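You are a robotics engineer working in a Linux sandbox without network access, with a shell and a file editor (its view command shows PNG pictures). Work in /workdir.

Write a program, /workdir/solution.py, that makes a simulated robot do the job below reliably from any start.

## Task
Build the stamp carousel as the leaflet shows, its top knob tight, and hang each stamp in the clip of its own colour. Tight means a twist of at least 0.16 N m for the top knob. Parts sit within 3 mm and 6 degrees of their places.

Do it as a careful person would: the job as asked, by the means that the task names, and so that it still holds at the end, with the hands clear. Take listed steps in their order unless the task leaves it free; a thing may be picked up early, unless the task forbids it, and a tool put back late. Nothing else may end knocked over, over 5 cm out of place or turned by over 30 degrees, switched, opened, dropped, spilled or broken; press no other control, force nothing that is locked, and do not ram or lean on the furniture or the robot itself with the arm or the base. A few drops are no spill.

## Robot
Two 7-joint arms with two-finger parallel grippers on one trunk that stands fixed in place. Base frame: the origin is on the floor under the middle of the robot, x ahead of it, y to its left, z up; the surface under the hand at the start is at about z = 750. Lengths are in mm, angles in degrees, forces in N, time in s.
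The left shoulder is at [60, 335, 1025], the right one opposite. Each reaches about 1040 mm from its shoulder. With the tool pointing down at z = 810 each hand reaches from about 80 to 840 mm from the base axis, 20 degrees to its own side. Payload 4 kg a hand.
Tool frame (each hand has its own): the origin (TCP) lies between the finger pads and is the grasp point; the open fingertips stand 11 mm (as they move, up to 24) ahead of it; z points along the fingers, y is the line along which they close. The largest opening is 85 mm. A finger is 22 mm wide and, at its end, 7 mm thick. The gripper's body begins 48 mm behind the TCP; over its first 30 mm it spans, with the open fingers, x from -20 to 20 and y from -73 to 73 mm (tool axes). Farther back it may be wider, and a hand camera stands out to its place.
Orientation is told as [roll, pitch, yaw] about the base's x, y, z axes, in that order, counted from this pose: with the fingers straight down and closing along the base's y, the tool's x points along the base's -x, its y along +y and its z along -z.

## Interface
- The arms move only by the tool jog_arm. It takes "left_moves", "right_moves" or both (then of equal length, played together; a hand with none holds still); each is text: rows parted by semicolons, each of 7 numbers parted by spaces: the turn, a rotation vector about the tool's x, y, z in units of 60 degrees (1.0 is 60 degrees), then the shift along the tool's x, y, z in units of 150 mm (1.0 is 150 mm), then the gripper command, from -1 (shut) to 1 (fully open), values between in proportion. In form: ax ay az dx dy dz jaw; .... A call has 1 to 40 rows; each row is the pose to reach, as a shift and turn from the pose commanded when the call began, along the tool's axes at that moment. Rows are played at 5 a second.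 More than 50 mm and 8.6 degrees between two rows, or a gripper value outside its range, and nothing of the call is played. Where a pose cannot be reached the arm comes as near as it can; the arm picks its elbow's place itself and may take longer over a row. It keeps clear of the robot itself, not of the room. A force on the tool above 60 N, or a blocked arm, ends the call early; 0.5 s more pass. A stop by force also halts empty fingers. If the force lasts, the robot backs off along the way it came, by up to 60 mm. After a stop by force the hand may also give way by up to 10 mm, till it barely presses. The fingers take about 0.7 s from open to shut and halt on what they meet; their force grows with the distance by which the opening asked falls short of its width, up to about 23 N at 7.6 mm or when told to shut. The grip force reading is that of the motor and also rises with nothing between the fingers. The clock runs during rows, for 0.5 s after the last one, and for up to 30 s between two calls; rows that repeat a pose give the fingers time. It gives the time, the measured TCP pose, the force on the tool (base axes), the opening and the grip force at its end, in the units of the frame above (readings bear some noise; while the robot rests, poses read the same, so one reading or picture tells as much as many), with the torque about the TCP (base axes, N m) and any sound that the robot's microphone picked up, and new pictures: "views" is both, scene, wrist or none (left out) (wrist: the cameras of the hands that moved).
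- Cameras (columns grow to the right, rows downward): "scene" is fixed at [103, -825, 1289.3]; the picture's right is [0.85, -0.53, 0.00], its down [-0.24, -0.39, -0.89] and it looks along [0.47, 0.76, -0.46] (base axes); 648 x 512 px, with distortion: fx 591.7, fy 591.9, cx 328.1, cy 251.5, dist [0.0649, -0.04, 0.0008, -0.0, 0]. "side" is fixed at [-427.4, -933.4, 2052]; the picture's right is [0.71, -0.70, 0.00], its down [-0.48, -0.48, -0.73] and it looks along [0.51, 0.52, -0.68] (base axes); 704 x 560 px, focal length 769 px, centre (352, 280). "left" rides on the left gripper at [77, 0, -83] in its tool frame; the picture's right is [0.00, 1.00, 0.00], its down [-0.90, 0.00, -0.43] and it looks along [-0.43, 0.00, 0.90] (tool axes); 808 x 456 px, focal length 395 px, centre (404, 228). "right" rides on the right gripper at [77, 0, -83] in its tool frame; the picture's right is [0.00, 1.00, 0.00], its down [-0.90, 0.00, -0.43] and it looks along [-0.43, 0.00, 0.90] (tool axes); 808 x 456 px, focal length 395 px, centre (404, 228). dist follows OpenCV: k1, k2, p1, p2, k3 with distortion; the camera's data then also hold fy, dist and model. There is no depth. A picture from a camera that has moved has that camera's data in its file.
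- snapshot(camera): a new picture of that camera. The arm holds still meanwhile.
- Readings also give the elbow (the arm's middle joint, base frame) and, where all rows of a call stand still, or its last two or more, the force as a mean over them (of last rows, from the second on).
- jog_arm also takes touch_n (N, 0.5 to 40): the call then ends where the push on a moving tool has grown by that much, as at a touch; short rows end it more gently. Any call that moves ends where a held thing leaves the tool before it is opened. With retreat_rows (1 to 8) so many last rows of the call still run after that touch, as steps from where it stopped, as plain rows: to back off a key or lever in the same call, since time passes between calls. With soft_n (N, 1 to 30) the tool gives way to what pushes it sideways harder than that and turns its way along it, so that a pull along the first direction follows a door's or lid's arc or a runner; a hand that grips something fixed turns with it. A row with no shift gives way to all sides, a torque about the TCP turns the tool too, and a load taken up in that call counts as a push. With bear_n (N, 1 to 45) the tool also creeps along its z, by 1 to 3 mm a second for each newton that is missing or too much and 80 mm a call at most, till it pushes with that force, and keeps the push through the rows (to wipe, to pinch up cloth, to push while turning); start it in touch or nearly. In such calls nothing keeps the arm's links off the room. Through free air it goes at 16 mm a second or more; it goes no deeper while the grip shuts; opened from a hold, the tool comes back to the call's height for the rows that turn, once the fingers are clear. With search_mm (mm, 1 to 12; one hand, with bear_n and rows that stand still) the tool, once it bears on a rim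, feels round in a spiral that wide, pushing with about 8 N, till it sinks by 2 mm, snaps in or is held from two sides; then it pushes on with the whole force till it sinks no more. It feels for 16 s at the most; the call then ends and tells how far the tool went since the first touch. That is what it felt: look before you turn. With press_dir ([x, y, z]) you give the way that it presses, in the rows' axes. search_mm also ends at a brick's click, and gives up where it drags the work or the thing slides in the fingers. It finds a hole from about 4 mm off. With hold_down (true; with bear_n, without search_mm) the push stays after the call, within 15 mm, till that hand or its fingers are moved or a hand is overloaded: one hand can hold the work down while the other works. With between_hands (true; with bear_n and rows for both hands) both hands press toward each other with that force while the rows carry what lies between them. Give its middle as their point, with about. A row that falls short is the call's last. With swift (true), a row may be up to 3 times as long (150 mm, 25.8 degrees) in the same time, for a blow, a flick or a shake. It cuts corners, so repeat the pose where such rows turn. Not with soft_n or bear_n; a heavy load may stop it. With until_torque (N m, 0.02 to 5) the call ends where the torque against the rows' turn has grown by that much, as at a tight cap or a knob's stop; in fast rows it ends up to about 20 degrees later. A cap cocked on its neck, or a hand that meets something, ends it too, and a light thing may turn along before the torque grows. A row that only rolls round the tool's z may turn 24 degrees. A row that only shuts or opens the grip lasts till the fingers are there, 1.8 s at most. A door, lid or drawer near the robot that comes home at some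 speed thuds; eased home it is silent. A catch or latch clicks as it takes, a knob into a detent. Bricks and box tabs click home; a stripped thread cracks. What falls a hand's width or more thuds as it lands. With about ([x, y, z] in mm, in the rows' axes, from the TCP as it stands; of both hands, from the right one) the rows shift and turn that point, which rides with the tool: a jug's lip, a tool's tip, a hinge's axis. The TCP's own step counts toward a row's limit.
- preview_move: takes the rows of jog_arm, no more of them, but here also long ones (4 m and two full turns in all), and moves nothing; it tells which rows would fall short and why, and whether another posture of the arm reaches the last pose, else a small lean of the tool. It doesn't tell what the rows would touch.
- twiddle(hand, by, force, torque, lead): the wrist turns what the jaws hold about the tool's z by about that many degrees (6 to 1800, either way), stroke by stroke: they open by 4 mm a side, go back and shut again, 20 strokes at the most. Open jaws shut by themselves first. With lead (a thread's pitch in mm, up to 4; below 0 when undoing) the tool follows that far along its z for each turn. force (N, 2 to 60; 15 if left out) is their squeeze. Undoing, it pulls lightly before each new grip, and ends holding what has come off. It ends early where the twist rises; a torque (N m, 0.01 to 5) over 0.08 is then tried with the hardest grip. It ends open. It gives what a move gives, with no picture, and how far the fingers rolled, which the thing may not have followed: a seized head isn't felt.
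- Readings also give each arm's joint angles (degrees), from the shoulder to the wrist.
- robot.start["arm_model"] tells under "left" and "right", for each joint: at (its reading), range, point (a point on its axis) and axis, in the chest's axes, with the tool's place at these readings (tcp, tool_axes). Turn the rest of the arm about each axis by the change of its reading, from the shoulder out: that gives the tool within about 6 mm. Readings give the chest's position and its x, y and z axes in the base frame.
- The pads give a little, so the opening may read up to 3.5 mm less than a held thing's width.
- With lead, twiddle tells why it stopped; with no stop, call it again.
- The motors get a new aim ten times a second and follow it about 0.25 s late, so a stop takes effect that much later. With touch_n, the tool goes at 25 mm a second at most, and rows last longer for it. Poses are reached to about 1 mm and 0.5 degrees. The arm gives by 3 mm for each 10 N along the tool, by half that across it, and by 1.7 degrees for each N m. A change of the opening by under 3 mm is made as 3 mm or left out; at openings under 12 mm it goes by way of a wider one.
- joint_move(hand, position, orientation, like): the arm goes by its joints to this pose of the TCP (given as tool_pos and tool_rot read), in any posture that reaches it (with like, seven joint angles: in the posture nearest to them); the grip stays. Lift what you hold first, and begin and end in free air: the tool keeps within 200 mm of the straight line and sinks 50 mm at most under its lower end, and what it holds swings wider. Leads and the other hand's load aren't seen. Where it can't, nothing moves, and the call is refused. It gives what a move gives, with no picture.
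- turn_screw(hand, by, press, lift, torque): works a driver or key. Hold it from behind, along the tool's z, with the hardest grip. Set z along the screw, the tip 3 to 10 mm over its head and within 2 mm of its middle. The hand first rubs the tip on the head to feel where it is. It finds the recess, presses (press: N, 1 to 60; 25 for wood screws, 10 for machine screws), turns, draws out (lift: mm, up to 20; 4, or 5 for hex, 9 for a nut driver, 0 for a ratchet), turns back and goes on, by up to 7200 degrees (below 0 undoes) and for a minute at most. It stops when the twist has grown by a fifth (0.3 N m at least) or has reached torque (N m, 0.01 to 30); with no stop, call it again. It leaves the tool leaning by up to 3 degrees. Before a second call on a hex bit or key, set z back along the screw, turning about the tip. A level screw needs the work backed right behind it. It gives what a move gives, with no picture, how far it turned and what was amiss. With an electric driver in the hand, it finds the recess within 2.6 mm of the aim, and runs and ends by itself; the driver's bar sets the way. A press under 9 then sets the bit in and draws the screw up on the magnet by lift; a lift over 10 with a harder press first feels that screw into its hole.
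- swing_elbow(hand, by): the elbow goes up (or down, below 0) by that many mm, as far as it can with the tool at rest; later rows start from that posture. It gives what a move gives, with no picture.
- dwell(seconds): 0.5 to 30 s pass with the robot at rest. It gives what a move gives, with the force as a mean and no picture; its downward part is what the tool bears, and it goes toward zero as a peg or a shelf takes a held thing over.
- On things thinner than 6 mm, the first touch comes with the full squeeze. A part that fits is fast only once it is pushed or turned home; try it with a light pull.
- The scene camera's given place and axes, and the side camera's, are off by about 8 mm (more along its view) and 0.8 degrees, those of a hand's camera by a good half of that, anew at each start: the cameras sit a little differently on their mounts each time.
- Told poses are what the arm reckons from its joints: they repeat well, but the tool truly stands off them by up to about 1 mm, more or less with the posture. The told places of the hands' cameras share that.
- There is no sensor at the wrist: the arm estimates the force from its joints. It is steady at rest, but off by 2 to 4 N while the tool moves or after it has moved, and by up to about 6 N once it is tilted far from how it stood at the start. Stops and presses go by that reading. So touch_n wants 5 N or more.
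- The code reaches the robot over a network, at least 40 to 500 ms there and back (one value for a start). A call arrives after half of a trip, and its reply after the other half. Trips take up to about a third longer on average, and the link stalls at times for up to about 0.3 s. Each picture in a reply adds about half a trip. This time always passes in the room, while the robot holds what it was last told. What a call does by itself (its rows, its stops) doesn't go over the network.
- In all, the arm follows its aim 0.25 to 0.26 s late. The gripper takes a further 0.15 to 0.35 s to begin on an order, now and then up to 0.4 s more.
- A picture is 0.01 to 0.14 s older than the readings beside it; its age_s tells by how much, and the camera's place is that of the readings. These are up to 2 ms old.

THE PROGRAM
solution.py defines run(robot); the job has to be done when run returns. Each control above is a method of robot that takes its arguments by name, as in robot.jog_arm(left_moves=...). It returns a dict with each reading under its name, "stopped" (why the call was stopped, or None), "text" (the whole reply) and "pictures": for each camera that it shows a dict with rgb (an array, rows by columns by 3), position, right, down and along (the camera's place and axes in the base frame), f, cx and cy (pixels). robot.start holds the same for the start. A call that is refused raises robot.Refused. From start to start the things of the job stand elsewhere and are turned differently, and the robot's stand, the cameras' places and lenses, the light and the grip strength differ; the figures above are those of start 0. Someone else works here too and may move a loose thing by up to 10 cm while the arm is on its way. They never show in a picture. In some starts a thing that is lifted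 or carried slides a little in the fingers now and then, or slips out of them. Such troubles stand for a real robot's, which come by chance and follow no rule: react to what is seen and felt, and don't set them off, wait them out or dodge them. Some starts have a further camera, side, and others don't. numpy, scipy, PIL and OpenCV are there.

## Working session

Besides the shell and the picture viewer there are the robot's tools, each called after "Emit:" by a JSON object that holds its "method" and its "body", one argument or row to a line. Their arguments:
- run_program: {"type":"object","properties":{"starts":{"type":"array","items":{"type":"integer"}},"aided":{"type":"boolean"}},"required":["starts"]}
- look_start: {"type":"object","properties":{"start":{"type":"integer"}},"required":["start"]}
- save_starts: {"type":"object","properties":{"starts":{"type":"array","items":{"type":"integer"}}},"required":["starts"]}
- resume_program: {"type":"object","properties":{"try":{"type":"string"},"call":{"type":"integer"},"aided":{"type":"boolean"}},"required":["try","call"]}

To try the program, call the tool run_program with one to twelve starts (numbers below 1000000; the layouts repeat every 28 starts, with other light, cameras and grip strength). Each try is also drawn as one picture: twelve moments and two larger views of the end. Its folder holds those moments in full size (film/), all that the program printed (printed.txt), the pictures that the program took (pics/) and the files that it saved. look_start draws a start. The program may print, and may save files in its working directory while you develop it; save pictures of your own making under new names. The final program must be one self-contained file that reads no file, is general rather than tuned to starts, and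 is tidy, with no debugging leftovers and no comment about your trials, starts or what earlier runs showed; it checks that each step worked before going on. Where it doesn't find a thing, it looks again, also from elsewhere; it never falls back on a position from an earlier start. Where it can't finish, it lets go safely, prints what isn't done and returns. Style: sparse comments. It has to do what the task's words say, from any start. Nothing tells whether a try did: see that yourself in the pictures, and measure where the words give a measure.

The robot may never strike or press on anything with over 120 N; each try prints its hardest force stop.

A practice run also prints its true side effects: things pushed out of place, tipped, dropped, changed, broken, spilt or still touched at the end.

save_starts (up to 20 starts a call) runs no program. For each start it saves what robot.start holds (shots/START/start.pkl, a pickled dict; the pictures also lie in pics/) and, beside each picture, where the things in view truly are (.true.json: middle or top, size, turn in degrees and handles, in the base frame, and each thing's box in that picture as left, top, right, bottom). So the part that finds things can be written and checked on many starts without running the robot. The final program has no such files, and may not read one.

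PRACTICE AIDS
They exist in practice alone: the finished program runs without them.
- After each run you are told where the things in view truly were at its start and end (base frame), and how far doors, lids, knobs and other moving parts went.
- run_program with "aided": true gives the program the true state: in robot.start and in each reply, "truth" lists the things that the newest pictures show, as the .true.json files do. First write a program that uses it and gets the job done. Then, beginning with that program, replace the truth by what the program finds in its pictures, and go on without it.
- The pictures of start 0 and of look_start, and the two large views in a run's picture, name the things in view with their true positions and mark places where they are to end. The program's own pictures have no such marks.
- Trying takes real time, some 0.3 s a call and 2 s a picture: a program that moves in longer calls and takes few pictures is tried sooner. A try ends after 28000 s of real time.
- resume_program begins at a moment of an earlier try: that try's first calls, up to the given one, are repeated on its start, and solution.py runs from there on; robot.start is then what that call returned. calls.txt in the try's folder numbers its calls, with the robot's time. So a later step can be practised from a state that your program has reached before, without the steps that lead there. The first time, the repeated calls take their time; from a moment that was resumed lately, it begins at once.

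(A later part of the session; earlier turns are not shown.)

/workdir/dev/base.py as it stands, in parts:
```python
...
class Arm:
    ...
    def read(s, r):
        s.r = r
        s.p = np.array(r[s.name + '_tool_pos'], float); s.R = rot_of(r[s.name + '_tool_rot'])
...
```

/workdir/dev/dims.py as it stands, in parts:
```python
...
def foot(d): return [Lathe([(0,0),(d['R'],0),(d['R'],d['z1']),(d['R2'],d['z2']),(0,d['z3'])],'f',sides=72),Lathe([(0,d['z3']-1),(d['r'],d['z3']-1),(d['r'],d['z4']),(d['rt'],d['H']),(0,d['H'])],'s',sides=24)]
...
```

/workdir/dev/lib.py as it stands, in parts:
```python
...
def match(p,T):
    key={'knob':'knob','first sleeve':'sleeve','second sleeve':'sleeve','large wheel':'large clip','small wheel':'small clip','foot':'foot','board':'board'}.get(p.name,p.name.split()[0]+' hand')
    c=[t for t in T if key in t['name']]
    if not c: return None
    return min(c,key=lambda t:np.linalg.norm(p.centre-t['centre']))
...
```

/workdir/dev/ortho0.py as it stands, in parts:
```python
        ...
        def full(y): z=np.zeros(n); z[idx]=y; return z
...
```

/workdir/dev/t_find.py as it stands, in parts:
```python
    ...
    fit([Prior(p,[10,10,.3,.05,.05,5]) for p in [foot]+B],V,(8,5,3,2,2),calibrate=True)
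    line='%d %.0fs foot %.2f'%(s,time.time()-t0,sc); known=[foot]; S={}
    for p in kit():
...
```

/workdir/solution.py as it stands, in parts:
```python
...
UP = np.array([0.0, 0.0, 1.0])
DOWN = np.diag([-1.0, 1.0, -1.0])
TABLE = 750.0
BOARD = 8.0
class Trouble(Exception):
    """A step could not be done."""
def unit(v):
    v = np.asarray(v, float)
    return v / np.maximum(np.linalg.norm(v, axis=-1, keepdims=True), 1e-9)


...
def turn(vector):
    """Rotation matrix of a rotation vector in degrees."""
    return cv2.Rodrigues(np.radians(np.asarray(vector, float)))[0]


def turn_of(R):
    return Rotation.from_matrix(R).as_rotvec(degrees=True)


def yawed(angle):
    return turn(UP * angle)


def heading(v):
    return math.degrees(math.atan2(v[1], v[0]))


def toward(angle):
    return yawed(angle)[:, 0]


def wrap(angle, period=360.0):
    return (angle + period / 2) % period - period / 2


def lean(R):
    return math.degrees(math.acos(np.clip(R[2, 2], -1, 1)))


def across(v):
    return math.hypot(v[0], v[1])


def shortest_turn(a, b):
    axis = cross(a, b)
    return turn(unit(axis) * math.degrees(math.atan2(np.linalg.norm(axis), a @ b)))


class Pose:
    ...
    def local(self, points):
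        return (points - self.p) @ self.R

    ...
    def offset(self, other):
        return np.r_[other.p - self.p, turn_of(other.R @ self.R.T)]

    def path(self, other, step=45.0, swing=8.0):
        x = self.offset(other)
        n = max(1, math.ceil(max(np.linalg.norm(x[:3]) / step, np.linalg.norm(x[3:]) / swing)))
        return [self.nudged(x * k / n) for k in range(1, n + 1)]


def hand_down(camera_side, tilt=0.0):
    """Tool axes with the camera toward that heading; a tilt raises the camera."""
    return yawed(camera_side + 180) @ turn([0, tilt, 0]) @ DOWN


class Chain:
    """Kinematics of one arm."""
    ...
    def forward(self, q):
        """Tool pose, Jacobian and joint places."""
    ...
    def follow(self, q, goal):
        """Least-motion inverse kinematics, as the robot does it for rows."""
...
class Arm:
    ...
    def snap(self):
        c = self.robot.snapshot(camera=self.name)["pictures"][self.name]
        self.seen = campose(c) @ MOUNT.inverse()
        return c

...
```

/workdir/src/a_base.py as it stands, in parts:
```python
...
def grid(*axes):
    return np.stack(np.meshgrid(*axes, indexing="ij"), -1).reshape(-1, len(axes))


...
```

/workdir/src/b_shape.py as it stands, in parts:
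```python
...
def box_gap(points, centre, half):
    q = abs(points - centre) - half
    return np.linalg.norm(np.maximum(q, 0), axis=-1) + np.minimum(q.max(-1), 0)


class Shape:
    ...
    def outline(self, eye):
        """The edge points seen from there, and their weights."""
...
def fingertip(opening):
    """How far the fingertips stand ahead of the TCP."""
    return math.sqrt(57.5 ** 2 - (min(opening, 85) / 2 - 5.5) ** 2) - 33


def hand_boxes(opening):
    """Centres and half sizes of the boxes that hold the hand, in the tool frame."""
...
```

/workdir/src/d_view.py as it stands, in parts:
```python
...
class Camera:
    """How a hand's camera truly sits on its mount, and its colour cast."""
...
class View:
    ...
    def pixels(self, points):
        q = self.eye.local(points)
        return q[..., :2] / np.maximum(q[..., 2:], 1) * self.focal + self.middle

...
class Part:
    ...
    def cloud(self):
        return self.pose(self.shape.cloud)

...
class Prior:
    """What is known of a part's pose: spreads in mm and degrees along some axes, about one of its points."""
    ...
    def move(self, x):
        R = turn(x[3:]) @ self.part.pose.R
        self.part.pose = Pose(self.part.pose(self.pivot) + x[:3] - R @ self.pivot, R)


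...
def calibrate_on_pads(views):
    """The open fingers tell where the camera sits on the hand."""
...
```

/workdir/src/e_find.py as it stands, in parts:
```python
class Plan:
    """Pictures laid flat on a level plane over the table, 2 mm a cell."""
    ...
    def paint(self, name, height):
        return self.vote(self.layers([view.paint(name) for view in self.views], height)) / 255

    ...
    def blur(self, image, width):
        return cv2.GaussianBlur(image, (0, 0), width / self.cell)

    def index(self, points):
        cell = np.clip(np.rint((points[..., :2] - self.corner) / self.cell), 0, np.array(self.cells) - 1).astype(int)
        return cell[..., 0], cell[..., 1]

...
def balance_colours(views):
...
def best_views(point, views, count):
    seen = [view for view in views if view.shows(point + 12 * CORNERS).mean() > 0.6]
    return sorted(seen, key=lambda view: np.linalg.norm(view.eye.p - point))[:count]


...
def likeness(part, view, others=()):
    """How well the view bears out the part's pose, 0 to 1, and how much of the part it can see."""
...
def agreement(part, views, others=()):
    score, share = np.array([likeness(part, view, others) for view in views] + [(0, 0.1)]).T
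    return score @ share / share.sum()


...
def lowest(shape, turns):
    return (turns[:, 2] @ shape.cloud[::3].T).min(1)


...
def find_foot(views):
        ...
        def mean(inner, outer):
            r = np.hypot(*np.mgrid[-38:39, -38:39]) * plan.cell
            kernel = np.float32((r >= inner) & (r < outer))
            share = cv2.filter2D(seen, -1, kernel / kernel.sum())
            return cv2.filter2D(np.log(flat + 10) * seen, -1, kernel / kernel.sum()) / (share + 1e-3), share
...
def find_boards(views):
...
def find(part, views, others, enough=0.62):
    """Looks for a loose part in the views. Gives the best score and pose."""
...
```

View /workdir/tmp/a.png

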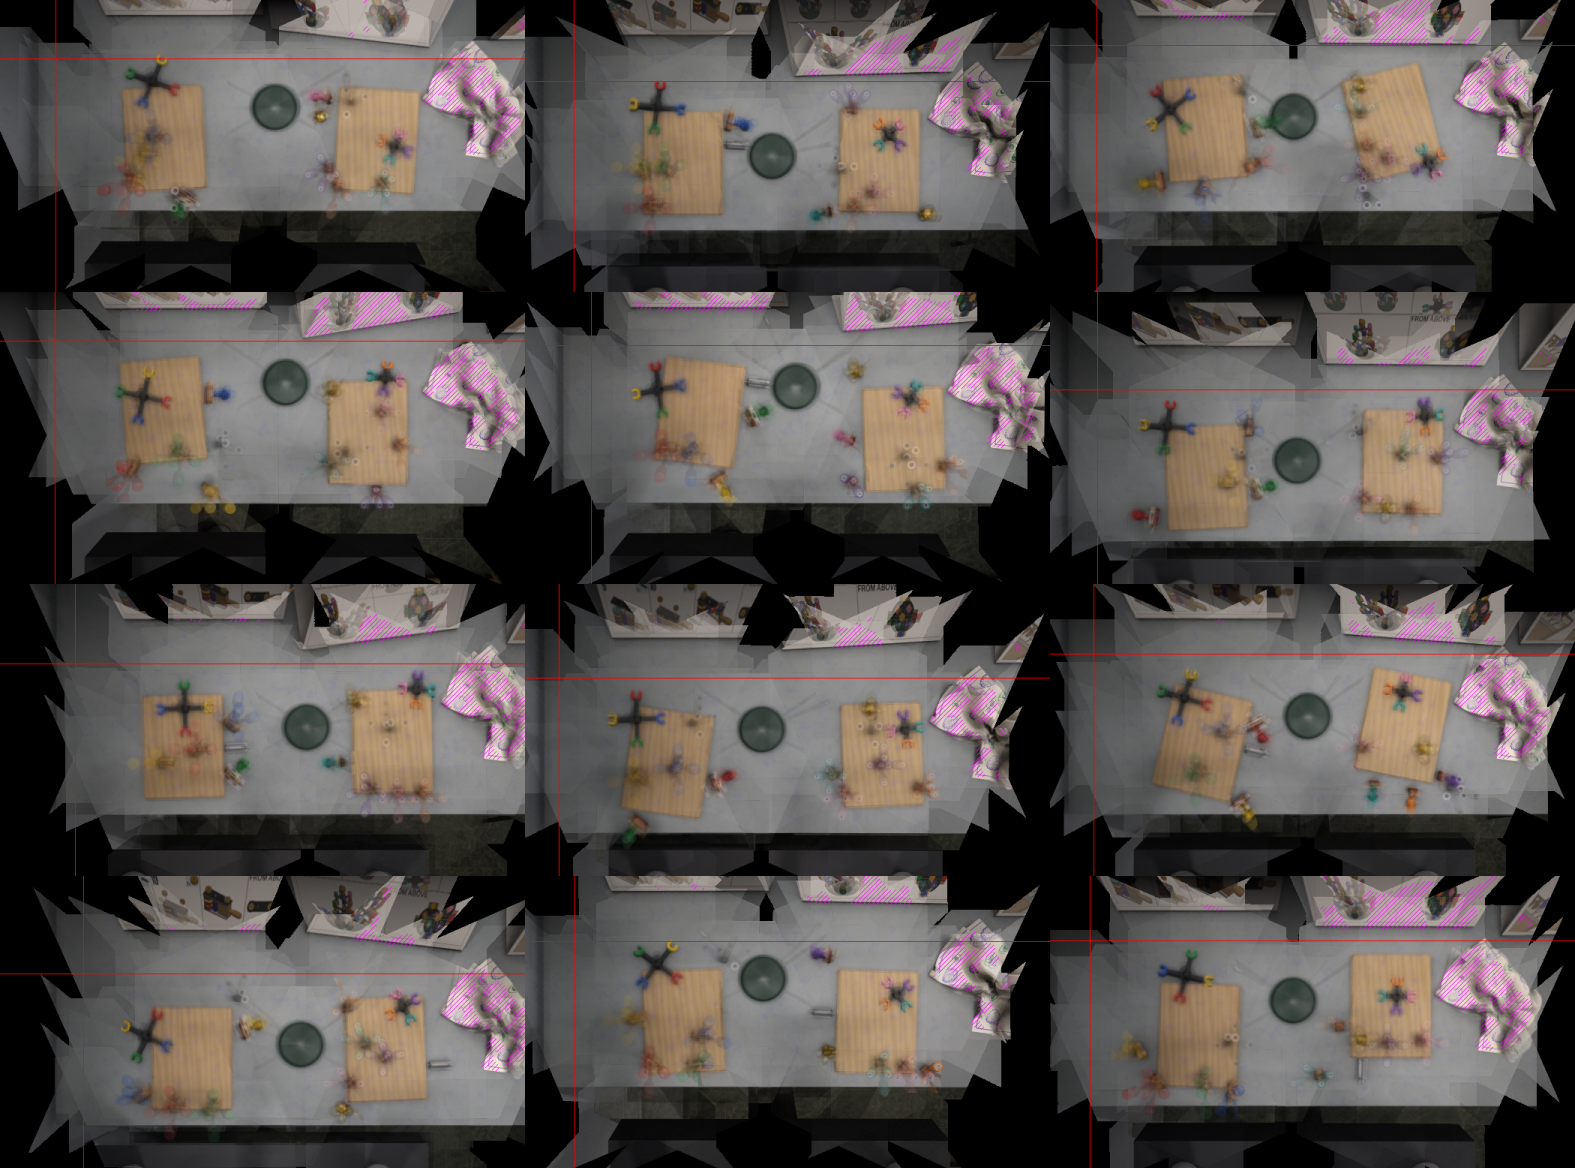

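```bash
cd /workdir; cat > src/f_scene.py <<'E'


class Scene:
    """What stands on the table, and the room that it leaves for a hand."""

    def __init__(self):
        self.parts, self.boards, self.cloth = [], [], np.zeros((0, 3))
        self.back, self.wall = math.inf, math.inf

    def set_boards(self, boards):
        """The hands stay over the work area: the leaflets lean behind it, and a wall stands at its left."""
        self.boards = boards
        middle = np.mean([board.pose.p for board in boards], 0)
        self.back, self.wall = middle[0] + 215, middle[1] + 545

    def besides(self, *parts):
        return [part for part in self.parts if part not in parts]

    def fixed_gap(self, points):
        gaps = [points[:, 2] - TABLE, self.wall - points[:, 1]]
        gaps.append(np.maximum((self.back - points[:, 0]) * 0.8 + (points[:, 2] - TABLE) * 0.6, points[:, 2] - TABLE - 275))
        return min(np.min(gaps), *(PLANK.gap(board.pose.local(points)).min() for board in self.boards), 30)

    def hand_room(self, tool, opening, things):
        centre, half = hand_boxes(opening)
        half = half + np.array([0, 0, 2, 3] * 2 + [3] * 7)[:, None]
        room = self.fixed_gap(tool((centre[:, None] + half[:, None] * CORNERS).reshape(-1, 3)))
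        clouds = [(tool.local(self.cloth), np.arange(len(centre)))] if tool.p[2] < TABLE + 100 else []
        for thing in things + self.boards:
            near = np.flatnonzero(box_gap(tool.local(thing.centre), centre, half) < thing.shape.radius + room)
            if len(near):
                points = thing.shape.points if thing.shape is PLANK else thing.shape.cloud
                clouds.append(((tool.inverse() @ thing.pose)(points), near))
        for points, near in clouds:
            for k in near:
                close = points[abs(points[:, 2] - centre[k, 2]) < half[k, 2] + room]
                room = min(room, box_gap(close, centre[k], half[k]).min(initial=room))
        return room

    def part_room(self, part, things):
        points, room = part.pose(part.shape.cloud[::3]), 30
        for thing in things:
            if np.linalg.norm(thing.centre - part.centre) < thing.shape.radius + part.shape.radius + room:
                room = min(room, thing.shape.gap(thing.pose.local(points)).min())
        return room

    def floor(self, place, radius):
        """Height of the level ground within that radius, or None at an edge or off the boards' span."""
        corners = np.vstack([board.pose(CORNERS * (135, 105, 0)) for board in self.boards])[:, :2]
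        if cv2.pointPolygonTest(cv2.convexHull(np.float32(corners)), (float(place[0]), float(place[1])), True) < radius / 2:
            return None
        inside = min((abs(board.pose.local(np.r_[place[:2], 0])[:2]) - (135, 105)).max() for board in self.boards)
        return TABLE if inside > radius else TABLE + BOARD if inside < -radius else None


class Slipped(Trouble):
    """The held part has left the fingers."""


class Route:
    """A checked way in: where the hand hovers first, and in which posture."""

    def __init__(self, arm, hover, posture, cost):
        self.arm, self.hover, self.posture, self.cost = arm, hover, posture, cost


class Arm:
    def __init__(self, robot, name, scene):
        self.robot, self.name, self.scene = robot, name, scene
        self.side = 1 if name == "left" else -1
        start = robot.start
        self.chain = Chain(start["arm_model"][name], Pose(start["chest position"], np.array(start["chest axes"]).T))
        self.camera, self.held, self.grip, self.parked = Camera(), None, None, False
        self.note(start)
        self.aim, self.opening = self.tool, 85.0

    def note(self, reply):
        def reading(key):
            return np.array(reply[f"{self.name}_{key}"], float)

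        self.joints, self.width, self.force = reading("joint angles"), float(reading("grip_width")), reading("ft_force")
        self.moment, self.text = reading("moment"), reply["text"]
        self.tool = Pose(reading("tool_pos"), Rotation.from_euler("xyz", reading("tool_rot"), degrees=True).as_matrix() @ DOWN)

    def settle(self, reply, goal):
        """Takes in a reply. True if the hand got there."""
        self.note(reply)
        miss = goal.offset(self.tool)
        arrived = not reply["stopped"] and np.linalg.norm(miss[:3]) < 4 and np.linalg.norm(miss[3:]) < 2.5
        self.aim, self.parked = goal if arrived and np.linalg.norm(miss[:3]) < 1.8 else self.tool, False
        if self.held and self.width < min(2 * self.held.shape.girth - 5, 8):
            raise Slipped(f"the {self.held.name} slipped out of the fingers")
        return arrived

    def play(self, poses, **options):
        inverse = self.aim.inverse()
        rows = [[*turn_of((inverse @ pose).R) / 60, *(inverse @ pose).p / 150, self.opening / 42.5 - 1] for pose in poses]
        text = ";".join(" ".join(f"{value:.5f}" for value in row) for row in rows)
        return self.settle(self.robot.jog_arm(**{f"{self.name}_moves": text}, **options), poses[-1])

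    def slide(self, *goals, step=40.0, **options):
        """Straight moves through the goals. True if the hand got there."""
        poses = [self.aim]
        for goal in goals:
            poses += poses[-1].path(goal, step)
        return all(self.play(poses[k:k + 18], **options) for k in range(1, len(poses), 18))

    def jaws(self, opening):
        self.opening = opening
        self.play([self.aim] * 2)

    def look(self):
        return View(self.robot.snapshot(camera=self.name)["pictures"][self.name], self.camera, self.width)

    def strain(self, q):
        """A cost for a posture; infinite where it will not do."""
        margin, joints = self.chain.margin(q), self.chain.forward(q)[2]
        if margin < 2 or joints[3, 1] > self.scene.wall - 60 or joints[3, 1] * self.side < 40:
            return math.inf
        return 0.05 * abs(q[2]) + 0.6 * max(0, 14 - margin) + 8 * (q[5] < 0)

    def trace(self, q, poses):
        """The posture after straight moves through the poses, and the worst strain on the way."""
        last, worst = self.chain.forward(q)[0], self.strain(q)
        for goal in poses:
            for pose in last.path(goal, 25):
                q = self.chain.follow(q, pose) if worst < math.inf else None
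                if q is None:
                    return None, math.inf
                worst = max(worst, self.strain(q))
            last = goal
        return q, worst

    def perch(self, pose, height):
        """The pose raised till the fingers and their load are at that height, and kept within easy reach."""
        low = pose(hand_boxes(40)[0])[:, 2].min() - 20
        if self.held:
            low = min(low, (pose @ self.grip)(self.held.shape.cloud[::7])[:, 2].min())
        pose = pose + UP * max(0, height - low)
        out = pose(self.chain.wrist) - self.chain.shoulder
        farthest = math.sqrt(max(705 ** 2 - out[2] ** 2, 1))
        return pose + unit(out * (1, 1, 0)) * min(0, farthest - across(out))

    def route(self, poses):
        """The best way to play the poses, from the first on, or None if the arm cannot."""
        postures = self.chain.postures(poses[-1], (0, -18, 18, -36, 36, -60, 60))
        for q in sorted(postures, key=self.strain)[:5]:
            q, cost = self.trace(q, poses[-2::-1])
            if cost < math.inf and self.trace(q, [self.perch(poses[0], TABLE + 110)])[1] < math.inf:
                return Route(self, poses[0], q, cost)
        return None

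    def room(self, tool):
        room = self.scene.hand_room(tool, self.width, self.scene.parts)
        if self.held:
            load = self.held.at(tool @ self.grip)
            room = min(room, self.scene.part_room(load, self.scene.parts), self.scene.fixed_gap(load.cloud()[::5]))
        return room

    def transits(self, route):
        """Ways to the route's hover: up, across by the joints, down."""
        for height in TABLE + np.array([110, 160, 215, 260]):
            up, over = self.perch(self.aim, height), self.perch(route.hover, height)
            start, end = self.trace(self.joints, [up])[0], self.trace(route.posture, [over])[0]
            if start is None or end is None:
                continue
            steps = np.linspace(start, end, int(abs(end - start).max() / 8) + 2)
            if all(self.room(self.chain.forward(q)[0]) > 18 for q in steps) and all(
                    self.room(pose) > min(3, self.room(ends[0]) - 1)
                    for ends in ((self.aim, up), (route.hover, over)) for pose in ends[0].path(ends[1], 20)):
                yield up, over, end

    def swing(self, goal, posture):
        angles = Rotation.from_matrix(goal.R @ DOWN).as_euler("xyz", degrees=True)
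        try:
            reply = self.robot.joint_move(hand=self.name, position=goal.p.tolist(), orientation=angles.tolist(), like=posture.tolist())
        except self.robot.Refused:
            return False
        return self.settle(reply, goal)

    def travel(self, route, detour=True):
        """Goes to above the route's hover."""
        for up, over, posture in self.transits(route):
            if np.linalg.norm(up.p - self.aim.p) > 1 and not self.slide(up):
                raise Trouble("the hand could not rise")
            if self.swing(over, posture):
                return
        if not detour:
            raise Trouble(f"the {self.name} hand found no way there")
        middle = Pose(self.chain.shoulder * (1, 0.75, 0) + (370, 0, TABLE + 290), hand_down(0))
        self.travel(self.route([middle]), False)
        self.travel(route, False)

    def go(self, route):
        self.travel(route)
        if np.linalg.norm(route.hover.p - self.aim.p) > 1 and not self.slide(route.hover):
            raise Trouble("the hand could not come down")

    def park(self):
        if not self.parked:
            place = self.chain.shoulder * (1, 1, 0) + (250, 0, TABLE + 310)
            self.go(self.route([Pose(place, hand_down(0))]))
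            self.parked = True
E
cat > src/g_job.py <<'E'


STACK = {"first sleeve": FOOT_TOP, "large wheel": FOOT_TOP + SLEEVE, "second sleeve": FOOT_TOP + SLEEVE + HUB,
         "small wheel": FOOT_TOP + 2 * SLEEVE + HUB, "knob": FOOT_TOP + 2 * SLEEVE + 2 * HUB}
BELIEVABLE = 0.5


class Moved(Trouble):
    """Something is not where it was."""


def is_stamp(part):
    return part.shape in (LARGE_STAMP, SMALL_STAMP)


def is_wheel(part):
    return part.shape in (LARGE_WHEEL, SMALL_WHEEL)


def waist(shape):
    """The point of a part's axis that the pads close on."""
    heights = {TUBE: SLEEVE - 10, KNOB: 21.3, FOOT: SPINDLE_TOP - 24, LARGE_WHEEL: 12.5, SMALL_WHEEL: 12.5}
    return UP * (heights[shape] if shape in heights else (shape.head + shape.height - 3.8) / 2)


def grip_for(part, spin, tilt):
    """The part's pose in the hand, with the camera at that heading round its axis and the fingers tilted to it."""
    axes = hand_down(spin, tilt)
    depth = {TUBE: 5.0, KNOB: 6.0, FOOT: 10.0, LARGE_WHEEL: 5.5, SMALL_WHEEL: 5.5}.get(part.shape, 6.0)
    slope = (part.pose.R @ axes)[2, 0]
    contact = np.array([-(11 - depth) * np.clip(slope / 0.5, -1, 1) * (lean(part.pose.R) > 45), 0,
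                        fingertip(2 * part.shape.girth) - depth])
    return Pose(waist(part.shape) - axes @ contact, axes).inverse()


def stood_up(pose, place):
    return Pose(place, shortest_turn(pose.R[:, 2], UP) @ pose.R)


class Job:
    def __init__(self, robot):
        self.robot, self.scene = robot, Scene()
        self.arms = [Arm(robot, name, self.scene) for name in ("left", "right")]
        self.foot = Part("foot", FOOT)
        self.parts = {part.name: part for part in kit()}

    # Looking

    def take(self, arm):
        for other in self.arms:
            if other is not arm:
                other.park()
        return arm

    def view_from(self, arm, place, side):
        """A picture with the camera high over that place, or as near as the arm gets."""
        place = np.r_[place[:2], TABLE + 228] - 77 * toward(side)
        out = (place - arm.chain.shoulder) * (1, 1, 0)
        place += unit(out) * (np.clip(across(out), 250, 630) - across(out))
        route = arm.route([Pose(place, hand_down(side))])
        if route is None:
            return []
        self.take(arm).go(route)
        return [arm.look()]

    def tour(self, arm, middle):
        stops = (-290, 250, 180), (-150, 250, 180), (-60, 40, -90), (-60, 210, -90), (130, 250, 0), (-60, 400, 90)
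        return [view for x, y, side in stops for view in self.view_from(arm, middle + (x, arm.side * y, 0), arm.side * side)]

    def survey(self):
        views = {arm: [View(self.robot.start["pictures"][arm.name], arm.camera, arm.width)] for arm in self.arms}
        score, pose = find_foot([own[0] for own in views.values()])
        middle = pose.p if score > 0.2 else np.mean([arm.tool.p for arm in self.arms], 0) + (80, 0, 0)
        self.scene.wall = max(middle[1] + 520, 470)
        for arm, own in views.items():
            own += self.tour(arm, middle)
            calibrate_on_pads(own)
            balance_colours(own)
        everything = sum(views.values(), [])
        score, self.foot.pose = find_foot(everything)
        boards = find_boards(everything)
        if score < 0.3 or len(boards) < 2:
            raise Trouble("the foot and the two boards were not found")
        fit([Prior(part, [10, 10, 0.3, 0.05, 0.05, 5]) for part in [self.foot] + boards], everything, (8, 5, 3, 2, 2), calibrate=True)
        self.scene.set_boards(boards)
        self.scene.parts = [self.foot]
        self.seek(everything)
        for arm in self.arms:
            own = [part for part in self.scene.parts if len(best_views(part.centre, views[arm], 3)) > 2]
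            fit([self.resting(part, 3) for part in own], views[arm], (3, 2, 2), self.scene.parts, calibrate=True)
        self.mark_cloth(Plan(everything))

    def mark_cloth(self, plan):
        places = plan.places()[::5, ::5][plan.blur(plan.paint("cloth", TABLE + 15), 8)[::5, ::5] > 0.4]
        places = places[places[:, 0] < self.scene.back]
        for part in self.scene.parts:
            places = places[np.linalg.norm(places - part.centre[:2], axis=1) > part.shape.radius + 15]
        self.scene.cloth = np.vstack([np.c_[places, np.full(len(places), TABLE + height)] for height in (15, 35)])

    def resting(self, part, sideways):
        level = lean(part.pose.R) < 2.5
        return Prior(part, [sideways, sideways, 1.0] + [0.2 if level else 2.0] * 2 + [3 * sideways])

    def missing(self):
        held = [arm.held for arm in self.arms]
        return [part for part in self.parts.values() if part not in self.scene.parts and part not in held]

    def seek(self, views):
        for part in self.missing():
            score, pose = find(part, views, self.scene.parts)
            if score > BELIEVABLE + 0.06:
                part.pose = pose
                self.scene.parts.append(part)

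    def doubted(self, views, parts):
        """The parts that the views show not to be where they were."""
        result = []
        for part in parts:
            score, share = np.array([likeness(part, view, self.scene.parts) for view in views]).T
            if share.max() > 0.7 and score @ share / share.sum() < BELIEVABLE:
                trial = part.at(part.pose)
                fit([self.resting(trial, 2)], views, (6, 4, 3, 2), self.scene.parts)
                if agreement(trial, views, self.scene.parts) < BELIEVABLE - 0.1:
                    result.append(part)
        return result

    def loose(self):
        return [part for part in self.scene.parts if not part.mounted and part is not self.foot]

    def forget(self, parts):
        self.scene.parts = self.scene.besides(*parts)

    def hunt(self):
        """Finds lost parts again: first round their last places, then all over the table."""
        for part in self.missing():
            if part in self.missing() and part.pose is not None:
                arm = min(self.arms, key=lambda arm: across(part.centre - arm.chain.shoulder))
                views = [view for side in (180, -90 * arm.side, 0)
                         for view in self.view_from(arm, part.centre + 90 * toward(side), side)]
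                self.review(views)
        for arm in self.arms:
            if self.missing():
                self.review(self.tour(arm, np.mean([board.pose.p for board in self.scene.boards], 0) + (60, 0, 0)))

    def review(self, views):
        if views:
            self.forget(self.doubted(views, self.loose()))
            self.seek(views)

    def check_hold(self, arm, view=None):
        """Measures how the part sits in the fingers."""
        view, part = view or arm.look(), arm.held
        pivot, results = waist(part.shape), []
        for shift, swing in ((0, 0), (4, 0), (8, 0), (0, 12), (0, -12), (4, 25), (4, -25)):
            trial = part.at(view.tool @ arm.grip)
            Prior(trial, [1] * 6, pivot=pivot).move(np.r_[-shift * UP, swing * view.tool.R[:, 1]])
            fit([Prior(trial, [3, 0.5, 3, 0.7, 5, 8], view.tool.R, pivot)], [view], (8, 5, 3, 2, 2))
            results.append((agreement(trial, [view]), trial.pose))
            if results[0][0] > 0.66:
                break
        score, part.pose = max(results, key=lambda result: result[0])
        arm.grip = view.tool.inverse() @ part.pose
        return score

    def check_carousel(self, arm, view):
        """Measures where the foot and what it carries stand for this hand."""
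        others = self.scene.parts + [arm.held] * bool(arm.held)
        before = self.foot.pose.p
        fit([Prior(self.foot, [4, 4, 0.7, 0.1, 0.1, 0.1], pivot=np.zeros(3))], [view], (7, 4, 3, 2), others)
        for part in self.scene.parts:
            if part.mounted:
                part.pose = part.pose + (self.foot.pose.p - before)
        return agreement(self.foot, [view], others)

    # Planning

    def grips(self, part, tilts):
        """Ways to take the part where it lies, the roomiest first: (cost, grip, opening)."""
        options, axis = [], part.pose.R[:, 2]
        level = heading(part.pose.R[2]) if across(axis) > 0.1 else 0
        spins = level + (np.array([0, 180, 14, -14, 166, -166]) if across(axis) > 0.7 else np.arange(0, 360, 15))
        for spin, tilt in grid(spins, tilts):
            grip = grip_for(part, spin, tilt)
            tool = part.pose @ grip.inverse()
            if tool.R[2, 2] > -0.45 or self.scene.hand_room(tool, 2 * part.shape.girth, []) < 1:
                continue
            for spare in (6.0, 3.0):
                opening = 2 * (part.shape.girth + spare)
                room = min(self.scene.hand_room(tool + -back * tool.R[:, 2], opening, self.scene.besides(part))
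                           + (0 if back else 1.5) for back in (0, 12, 24, 45))
                if room > 2.5 and self.scene.hand_room(tool, opening, [part]) > 1:
                    options.append((30 / room + 0.1 * lean(-tool.R) + 6 - spare, grip, opening))
                    break
        return sorted(options, key=lambda option: option[0])

    def pick_route(self, arm, part, grip):
        tool = part.pose @ grip.inverse()
        route = arm.route([tool + -45 * tool.R[:, 2], tool])
        if route and arm.trace(route.posture, [tool, tool + 70 * UP])[1] < math.inf:
            return route
        return None

    def clear_way(self, part, grip, places, skip=(), need=2.5):
        """The tool poses that take the part through the places, if hand and part have room."""
        things = self.scene.besides(part)
        way = places[:1] + [pose for a, b in zip(places, places[1:]) for pose in a.path(b, 15)]
        for pose in way[::-1]:
            opening = 2 * part.shape.girth + (9 if pose is way[-1] else 0)
            if (self.scene.hand_room(pose @ grip.inverse(), opening, things) < need
                    or self.scene.part_room(part.at(pose), [thing for thing in things if thing not in skip]) < need):
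                return None
        return [pose @ grip.inverse() for pose in places]

    def spindle_route(self, arm, part, grip):
        stack = [other for other in self.scene.parts if other.mounted and not is_stamp(other)] + [self.foot]
        seat = self.foot.pose.p + UP * STACK[part.name]
        spins = np.arange(0, 360, 15.0)
        if part.shape is SMALL_WHEEL:
            spins = [heading(self.parts["large wheel"].pose.R[:, 0]) + 45]
        best = None
        for spin in sorted(spins, key=lambda a: abs(wrap(heading((yawed(a) @ grip.R.T)[:, 0]) + 135 * arm.side)))[::2]:
            hover = Pose(self.foot.pose.p + UP * (SPINDLE_TOP + 18), yawed(spin))
            tools = self.clear_way(part, grip, [hover, self.lowest_hold(part, grip, Pose(seat, hover.R))], stack, 2)
            route = tools and arm.route(tools)
            if route and (best is None or route.cost < best.cost):
                best = route
            if best and best.cost < 1:
                break
        return best

    def lowest_hold(self, part, grip, seat):
        """Where the part must be let go, since the spindle would meet the hand."""
        for rise in range(0, 70, 2):
            if self.scene.hand_room((seat + rise * UP) @ grip.inverse(), 2 * part.shape.girth + 9, [self.foot]) > 2:
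                break
        return seat + rise * UP

    def clip_way(self, stamp):
        """The stamp's poses before its clip, in its mouth and in its seat; the label faces outward."""
        wheel = self.parts["large wheel" if stamp.shape is LARGE_STAMP else "small wheel"]
        out = wheel.pose.R @ toward(90 * wheel.colours.index(stamp.colours[0]))
        seat = Pose(wheel.pose(5 * UP) + wheel.shape.reach * out - stamp.shape.seat * UP, yawed(heading(out) + 90))
        return wheel, [seat + 10 * UP + 24 * unit(out * (1, 1, 0)), seat + 10 * UP, seat]

    def clip_route(self, arm, stamp, grip):
        wheel, way = self.clip_way(stamp)
        best = None
        for spin in (0, 180) if stamp.shape is LARGE_STAMP else (0, 90, 180, 270):
            places = [Pose(pose.p, pose.R @ yawed(spin)) for pose in [way[0] + 30 * UP] + way]
            tools = self.clear_way(stamp, grip, places, [wheel])
            route = tools and arm.route(tools)
            if route:
                route.cost += abs(wrap(heading(tools[0].R[:, 0]) - heading(way[0].p - way[1].p))) / 6
                best = route if best is None or route.cost < best.cost else best
        return best

    def free_spots(self, part, arms, radius):
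        """Roomy level places within easy reach of those arms, the best first."""
        spots = []
        for place in grid(np.arange(250, 700, 20.0), np.arange(-450, 450, 20.0), [0]):
            reach = [across(place - arm.chain.shoulder) for arm in arms]
            room = min(across(place - other.centre) - other.shape.radius for other in self.scene.besides(part))
            floor = room > radius + 12 and 300 < min(reach) and max(reach) < 600 and self.scene.floor(place, radius)
            if floor and across(place - self.foot.pose.p) > 125 + radius:
                cost = across(place - part.centre) / 60 + 400 / min(room - radius, 90) + abs(max(reach) - 450) / 50
                spots.append((cost, place + floor * UP))
        return [place for _, place in sorted(spots, key=lambda spot: spot[0])]

    def rest_route(self, arm, part, grip, slant, spots):
        """A way to put the part down on a free spot with its axis at that slant."""
        for spot in spots:
            outward, routes = heading(spot - arm.chain.shoulder), []
            for spin in range(0, 360, 30):
                if slant:
                    if abs(wrap(spin - outward)) > 100:
                        continue
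                    now = part.pose.R if arm.held is None else arm.lay
                    R = yawed(spin) @ turn([0, slant - lean(now), 0]) @ yawed(-heading(now[:, 2])) @ now
                else:
                    R = yawed(spin)
                pose = Pose(spot - R @ part.shape.centre * (1, 1, 0) - UP * lowest(part.shape, R[None])[0], R)
                tools = self.clear_way(part, grip, [pose + 35 * UP, pose], need=1.0 if slant else 4)
                route = tools and arm.route(tools)
                if route:
                    route.rest = pose
                    routes.append(route)
            if routes:
                return min(routes, key=lambda route: route.cost + 0.005 * abs(route.posture - arm.joints).max())
        return None

    def plan(self, part, tilts, onward, patience=6):
        """The best grip and arm with which the part can be taken and then carried on."""
        plans = []
        for cost, grip, opening in self.grips(part, tilts):
            if plans and (cost > min(plan[0] for plan in plans) or len(plans) >= patience * 4):
                break
            for arm in self.arms:
                pick = self.pick_route(arm, part, grip)
                rest = pick and onward(arm, part, grip)
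                if rest:
                    far = across(part.centre - arm.chain.shoulder)
                    plans.append((cost + pick.cost + rest.cost + max(0, far - 550) / 20, pick, grip, opening))
        return min(plans, key=lambda plan: plan[0])[1:] if plans else None

    # Handling

    def pick(self, part, route, grip, opening):
        arm = self.take(route.arm)
        arm.travel(route)
        arm.opening = opening
        arm.slide(route.hover)
        arm.jaws(opening)
        view, before = arm.look(), part.pose
        fit([self.resting(part, 3)], [view], (8, 5, 3, 2, 2), self.scene.parts)
        if agreement(part, [view], self.scene.parts) < BELIEVABLE - 0.05 and part is not self.foot:
            part.pose = before
            self.forget([part])
            raise Moved(f"the {part.name} is no longer where it was")
        tool = part.pose @ grip.inverse()
        if not arm.slide(tool + -25 * tool.R[:, 2]) or not arm.slide(tool, touch_n=10):
            arm.slide(route.hover)
            raise Moved(f"the fingers met something by the {part.name}")
        arm.jaws(0)
        if abs(arm.width + 1 - 2 * part.shape.girth) > 4:
            arm.jaws(opening)
            arm.slide(route.hover)
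            raise Moved(f"the fingers missed the {part.name}")
        self.forget([part])
        arm.held, arm.grip, arm.lay = part, grip, part.pose.R
        arm.slide(tool + 10 * UP, step=10)
        if part is not self.foot:
            arm.slide(tool + 70 * UP)
            self.check_hold(arm)
        return arm

    def release(self, arm, back=45):
        part, arm.held = arm.held, None
        part.pose = arm.aim @ arm.grip
        self.scene.parts.append(part)
        arm.jaws(2 * part.shape.girth + 9)
        arm.slide(arm.aim + -back * arm.aim.R[:, 2], step=20)

    def put_down(self, arm, route):
        part = arm.held
        arm.go(route)
        self.check_hold(arm)
        tool = route.rest @ arm.grip.inverse()
        arm.slide(tool + 8 * UP)
        arm.slide(tool + -0.5 * UP, touch_n=6)
        self.release(arm)
        view = arm.look()
        fit([self.resting(part, 3)], [view], (8, 5, 3, 2, 2), self.scene.parts)
        if agreement(part, [view], self.scene.parts) < BELIEVABLE:
            self.forget([part])

    def slip_on(self, arm):
        """Lowers the held part over the spindle."""
        part = arm.held
        arm.go(self.spindle_route(arm, part, arm.grip))
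        view = arm.look()
        self.check_hold(arm, view)
        self.check_carousel(arm, view)
        seat = stood_up(part.pose, self.foot.pose.p + UP * STACK[part.name])
        top = Pose(self.foot.pose.p + UP * SPINDLE_TOP, seat.R)
        arm.slide((top + 6 * UP) @ arm.grip.inverse())
        if part.shape is KNOB:
            arm.slide((top + -12 * UP) @ arm.grip.inverse(), touch_n=6)
            return
        if not arm.slide(self.lowest_hold(part, arm.grip, seat) @ arm.grip.inverse(), touch_n=8):
            raise Trouble("stuck")
        self.release(arm, 70)
        part.pose, part.mounted = seat, True

    def hang(self, arm):
        stamp = arm.held
        arm.go(self.clip_route(arm, stamp, arm.grip))
        view = arm.look()
        self.check_hold(arm, view)
        self.check_carousel(arm, view)
        wheel = self.clip_way(stamp)[0]
        fit([Prior(wheel, [1, 1, 1, 2, 2, 8])], [view], (8, 5, 3, 2, 2), self.scene.parts + [stamp])
        way = self.clip_way(stamp)[1]
        spin = round(wrap(heading(stamp.pose.R[:, 0]) - heading(way[0].R[:, 0])) / 90) * 90
        tools = [Pose(pose.p, pose.R @ yawed(spin)) @ arm.grip.inverse() for pose in way]
        arm.slide(tools[0], step=15)
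        arm.slide(tools[1], touch_n=10)
        arm.slide(tools[2], touch_n=6)
        self.release(arm)
        stamp.mounted = True
E
cat > dev/dbg.py <<'E'


import pickle, time
np.set_printoptions(precision=1, suppress=True, linewidth=200)
_play, _swing, _hold, _car, _look = Arm.play, Arm.swing, Job.check_hold, Job.check_carousel, Arm.look
def _settle(self, reply, goal, _f=Arm.settle):
    try: return _f(self, reply, goal)
    finally:
        self.t = reply["time"]; self.reply = reply
        LOG.write("%6.1f %s to %s miss %s F %s M %s w %.1f %s\n" % (reply["time"], self.name[0], goal.p, goal.offset(self.tool), self.force, self.moment.round(2).tolist(), self.width, reply["stopped"] or "")); LOG.flush()
Arm.settle = _settle
LOG = open("log.txt", "w")
def log(*a): LOG.write(" ".join(map(str, a)) + "\n"); LOG.flush()
def _lk(self):
    v = _look(self); self.last = v; log("       look e", self.aim.offset(v.tool).round(2).tolist()); return v
Arm.look = _lk
SHOTS = []
def crop(v, parts, size=260, half=None, at=None, text=""):
    U = np.vstack([v.pixels(p.pose(outline(p, v, parts)[0])) for p in parts])
    at = parts[0].centre if at is None else at; c = v.pixels(at)
    h = (half or parts[0].shape.radius * 1.2) * v.focal / max(v.eye.local(at)[2], 30); s = size / 2 / h
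    A = np.array([[s, 0, size / 2 - c[0] * s], [0, s, size / 2 - c[1] * s]])
    im = cv2.warpAffine((255 * (v.rgb / 255.) ** .7).astype(np.uint8), A, (size, size), flags=cv2.INTER_CUBIC)
    for u in U @ A[:, :2].T + A[:, 2]:
        if (u >= 0).all() and (u < size - 1).all(): im[int(u[1] + .5), int(u[0] + .5)] = (0, 255, 0)
    cv2.putText(im, text, (2, 12), 0, .42, (255, 255, 0)); SHOTS.append(im[..., ::-1].copy())
    ims = SHOTS + [SHOTS[0] * 0] * (-len(SHOTS) % 6); k = (len(SHOTS) - 1) // 24; ims = ims[24 * k:]
    cv2.imwrite("fits%d.png" % k, np.vstack([np.hstack(ims[i:i + 6]) for i in range(0, len(ims), 6)]))
def _h(self, arm, view=None):
    g = arm.grip; s = _hold(self, arm, view); w = waist(arm.held.shape)
    log("       hold", arm.held.name, "%.2f" % s, arm.grip(w) - g(w), g.offset(arm.grip)[3:]); crop(arm.last, [arm.held], text="%.0f hold %.2f" % (arm.t, s)); return s
Job.check_hold = _h
def _c(self, arm, view):
    p = self.foot.pose; s = _car(self, arm, view); log("       foot %.2f" % s, self.foot.pose.p, p.offset(self.foot.pose)[:3])
    crop(view, [self.foot] + [q for q in self.scene.parts if q.mounted] + [arm.held] * bool(arm.held), half=75, at=self.foot.pose.p + 80 * UP, text="%.0f foot %.2f" % (arm.t, s)); return s
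Job.check_carousel = _c
E
cat > dev/x_phys.py <<'E'

def run(robot):
    job = Job(robot); t = time.time(); job.survey(); log("survey", time.time() - t, [p.name for p in job.missing()])
    P = job.parts; S = sorted([P["first sleeve"], P["second sleeve"]], key=lambda p: -p.centre[1])
    for n in ["first sleeve", "large wheel", "yellow stamp", "blue stamp", "second sleeve", "small wheel", "knob"]:
        p = P[n]; t = time.time()
        plan = job.plan(p, (0,), job.clip_route if is_stamp(p) else job.spindle_route); log("plan", n, time.time() - t, plan and plan[0].arm.name)
        arm = job.pick(p, *plan)
        (job.hang if is_stamp(p) else job.slip_on)(arm)
        if n != "knob": job.check_carousel(arm, arm.look())
    arm.look(); robot.snapshot(camera="scene")
    for k in range(4):
        r = robot.twiddle(hand=arm.name, by=360, force=20, torque=0.25, lead=1.25); log(r["text"]); arm.note(r); arm.look()
    arm.aim = arm.tool; arm.held = None; arm.opening = 45; arm.slide(arm.aim + 60 * UP); arm.look()
E
cat > dev/build.sh <<'E'
#!/bin/bash
cd /workdir; cat src/[a-y]_*.py "$@" > solution.py; python -c "compile(open('solution.py').read(),'s','exec')"
E
chmod +x dev/build.sh; dev/build.sh dev/dbg.py dev/x_phys.py
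```

```text
(no output)
```

Emit:
{"method": "run_program", "body": {
  "starts": [19]
}}

```text
start 19: the program crashed; ended at 124 s after 42 calls; force stops 0; side effects: carousel sleeve1 is still touched; picture: runs/008_start19/film.png
truly, at the start (base frame, mm): carousel foot middle [491.0, 49.0, 834.0], turned -115.0 degrees; spindle sleeve middle [505.0, 230.0, 784.0], turned -67.0 degrees; large clip wheel middle [515.0, 379.0, 766.0], turned 1.0 degrees; red handled stamp middle [359.0, 155.0, 762.0], turned -154.0 degrees; yellow handled stamp middle [365.0, 370.0, 788.0], turned -132.0 degrees; green handled stamp middle [231.0, 387.0, 762.0], turned -128.0 degrees; blue handled stamp middle [391.0, 276.0, 788.0], turned 161.0 degrees; spindle sleeve middle [484.0, -242.0, 784.0], turned -30.0 degrees; small clip wheel middle [490.0, -329.0, 766.0], turned 99.0 degrees; pink handled stamp middle [326.0, -171.0, 783.0], turned -12.0 degrees; orange handled stamp middle [336.0, -366.0, 783.0], turned -111.0 degrees; teal handled stamp middle [374.0, -142.0, 775.0], turned 120.0 degrees; purple handled stamp middle [400.0, -263.0, 783.0], turned -39.0 degrees; top knob middle [538.0, -238.0, 772.0], turned 114.0 degrees; small stamp board middle [424.0, -271.0, 754.0], turned -88.0 degrees; large stamp board middle [403.0, 299.0, 754.0], turned -98.0 degrees
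truly, at the end (base frame, mm): carousel foot middle [491.0, 49.0, 834.0], turned -115.0 degrees; spindle sleeve middle [490.0, 48.0, 932.0], turned -28.0 degrees; large clip wheel middle [515.0, 379.0, 766.0], turned 1.0 degrees; red handled stamp middle [359.0, 155.0, 762.0], turned -154.0 degrees; yellow handled stamp middle [365.0, 370.0, 788.0], turned -132.0 degrees; green handled stamp middle [231.0, 387.0, 762.0], turned -128.0 degrees; blue handled stamp middle [391.0, 276.0, 788.0], turned 161.0 degrees; spindle sleeve middle [484.0, -242.0, 784.0], turned -30.0 degrees; small clip wheel middle [490.0, -329.0, 766.0], turned 99.0 degrees; pink handled stamp middle [326.0, -171.0, 783.0], turned -12.0 degrees; orange handled stamp middle [336.0, -366.0, 783.0], turned -111.0 degrees; teal handled stamp middle [374.0, -142.0, 775.0], turned 120.0 degrees; purple handled stamp middle [400.0, -263.0, 783.0], turned -39.0 degrees; top knob middle [538.0, -238.0, 772.0], turned 114.0 degrees; small stamp board middle [424.0, -271.0, 754.0], turned -88.0 degrees; large stamp board middle [403.0, 299.0, 754.0], turned -98.0 degrees
Traceback (most recent call last):
  File "solution.py", line 1540, in run
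    (job.hang if is_stamp(p) else job.slip_on)(arm)
    ~~~~~~~~~~~~~~~~~~~~~~~~~~~~~~~~~~~~~~~~~~^^^^^
  File "solution.py", line 1476, in slip_on
    raise Trouble("stuck")
<run_path>.Trouble: stuck
```

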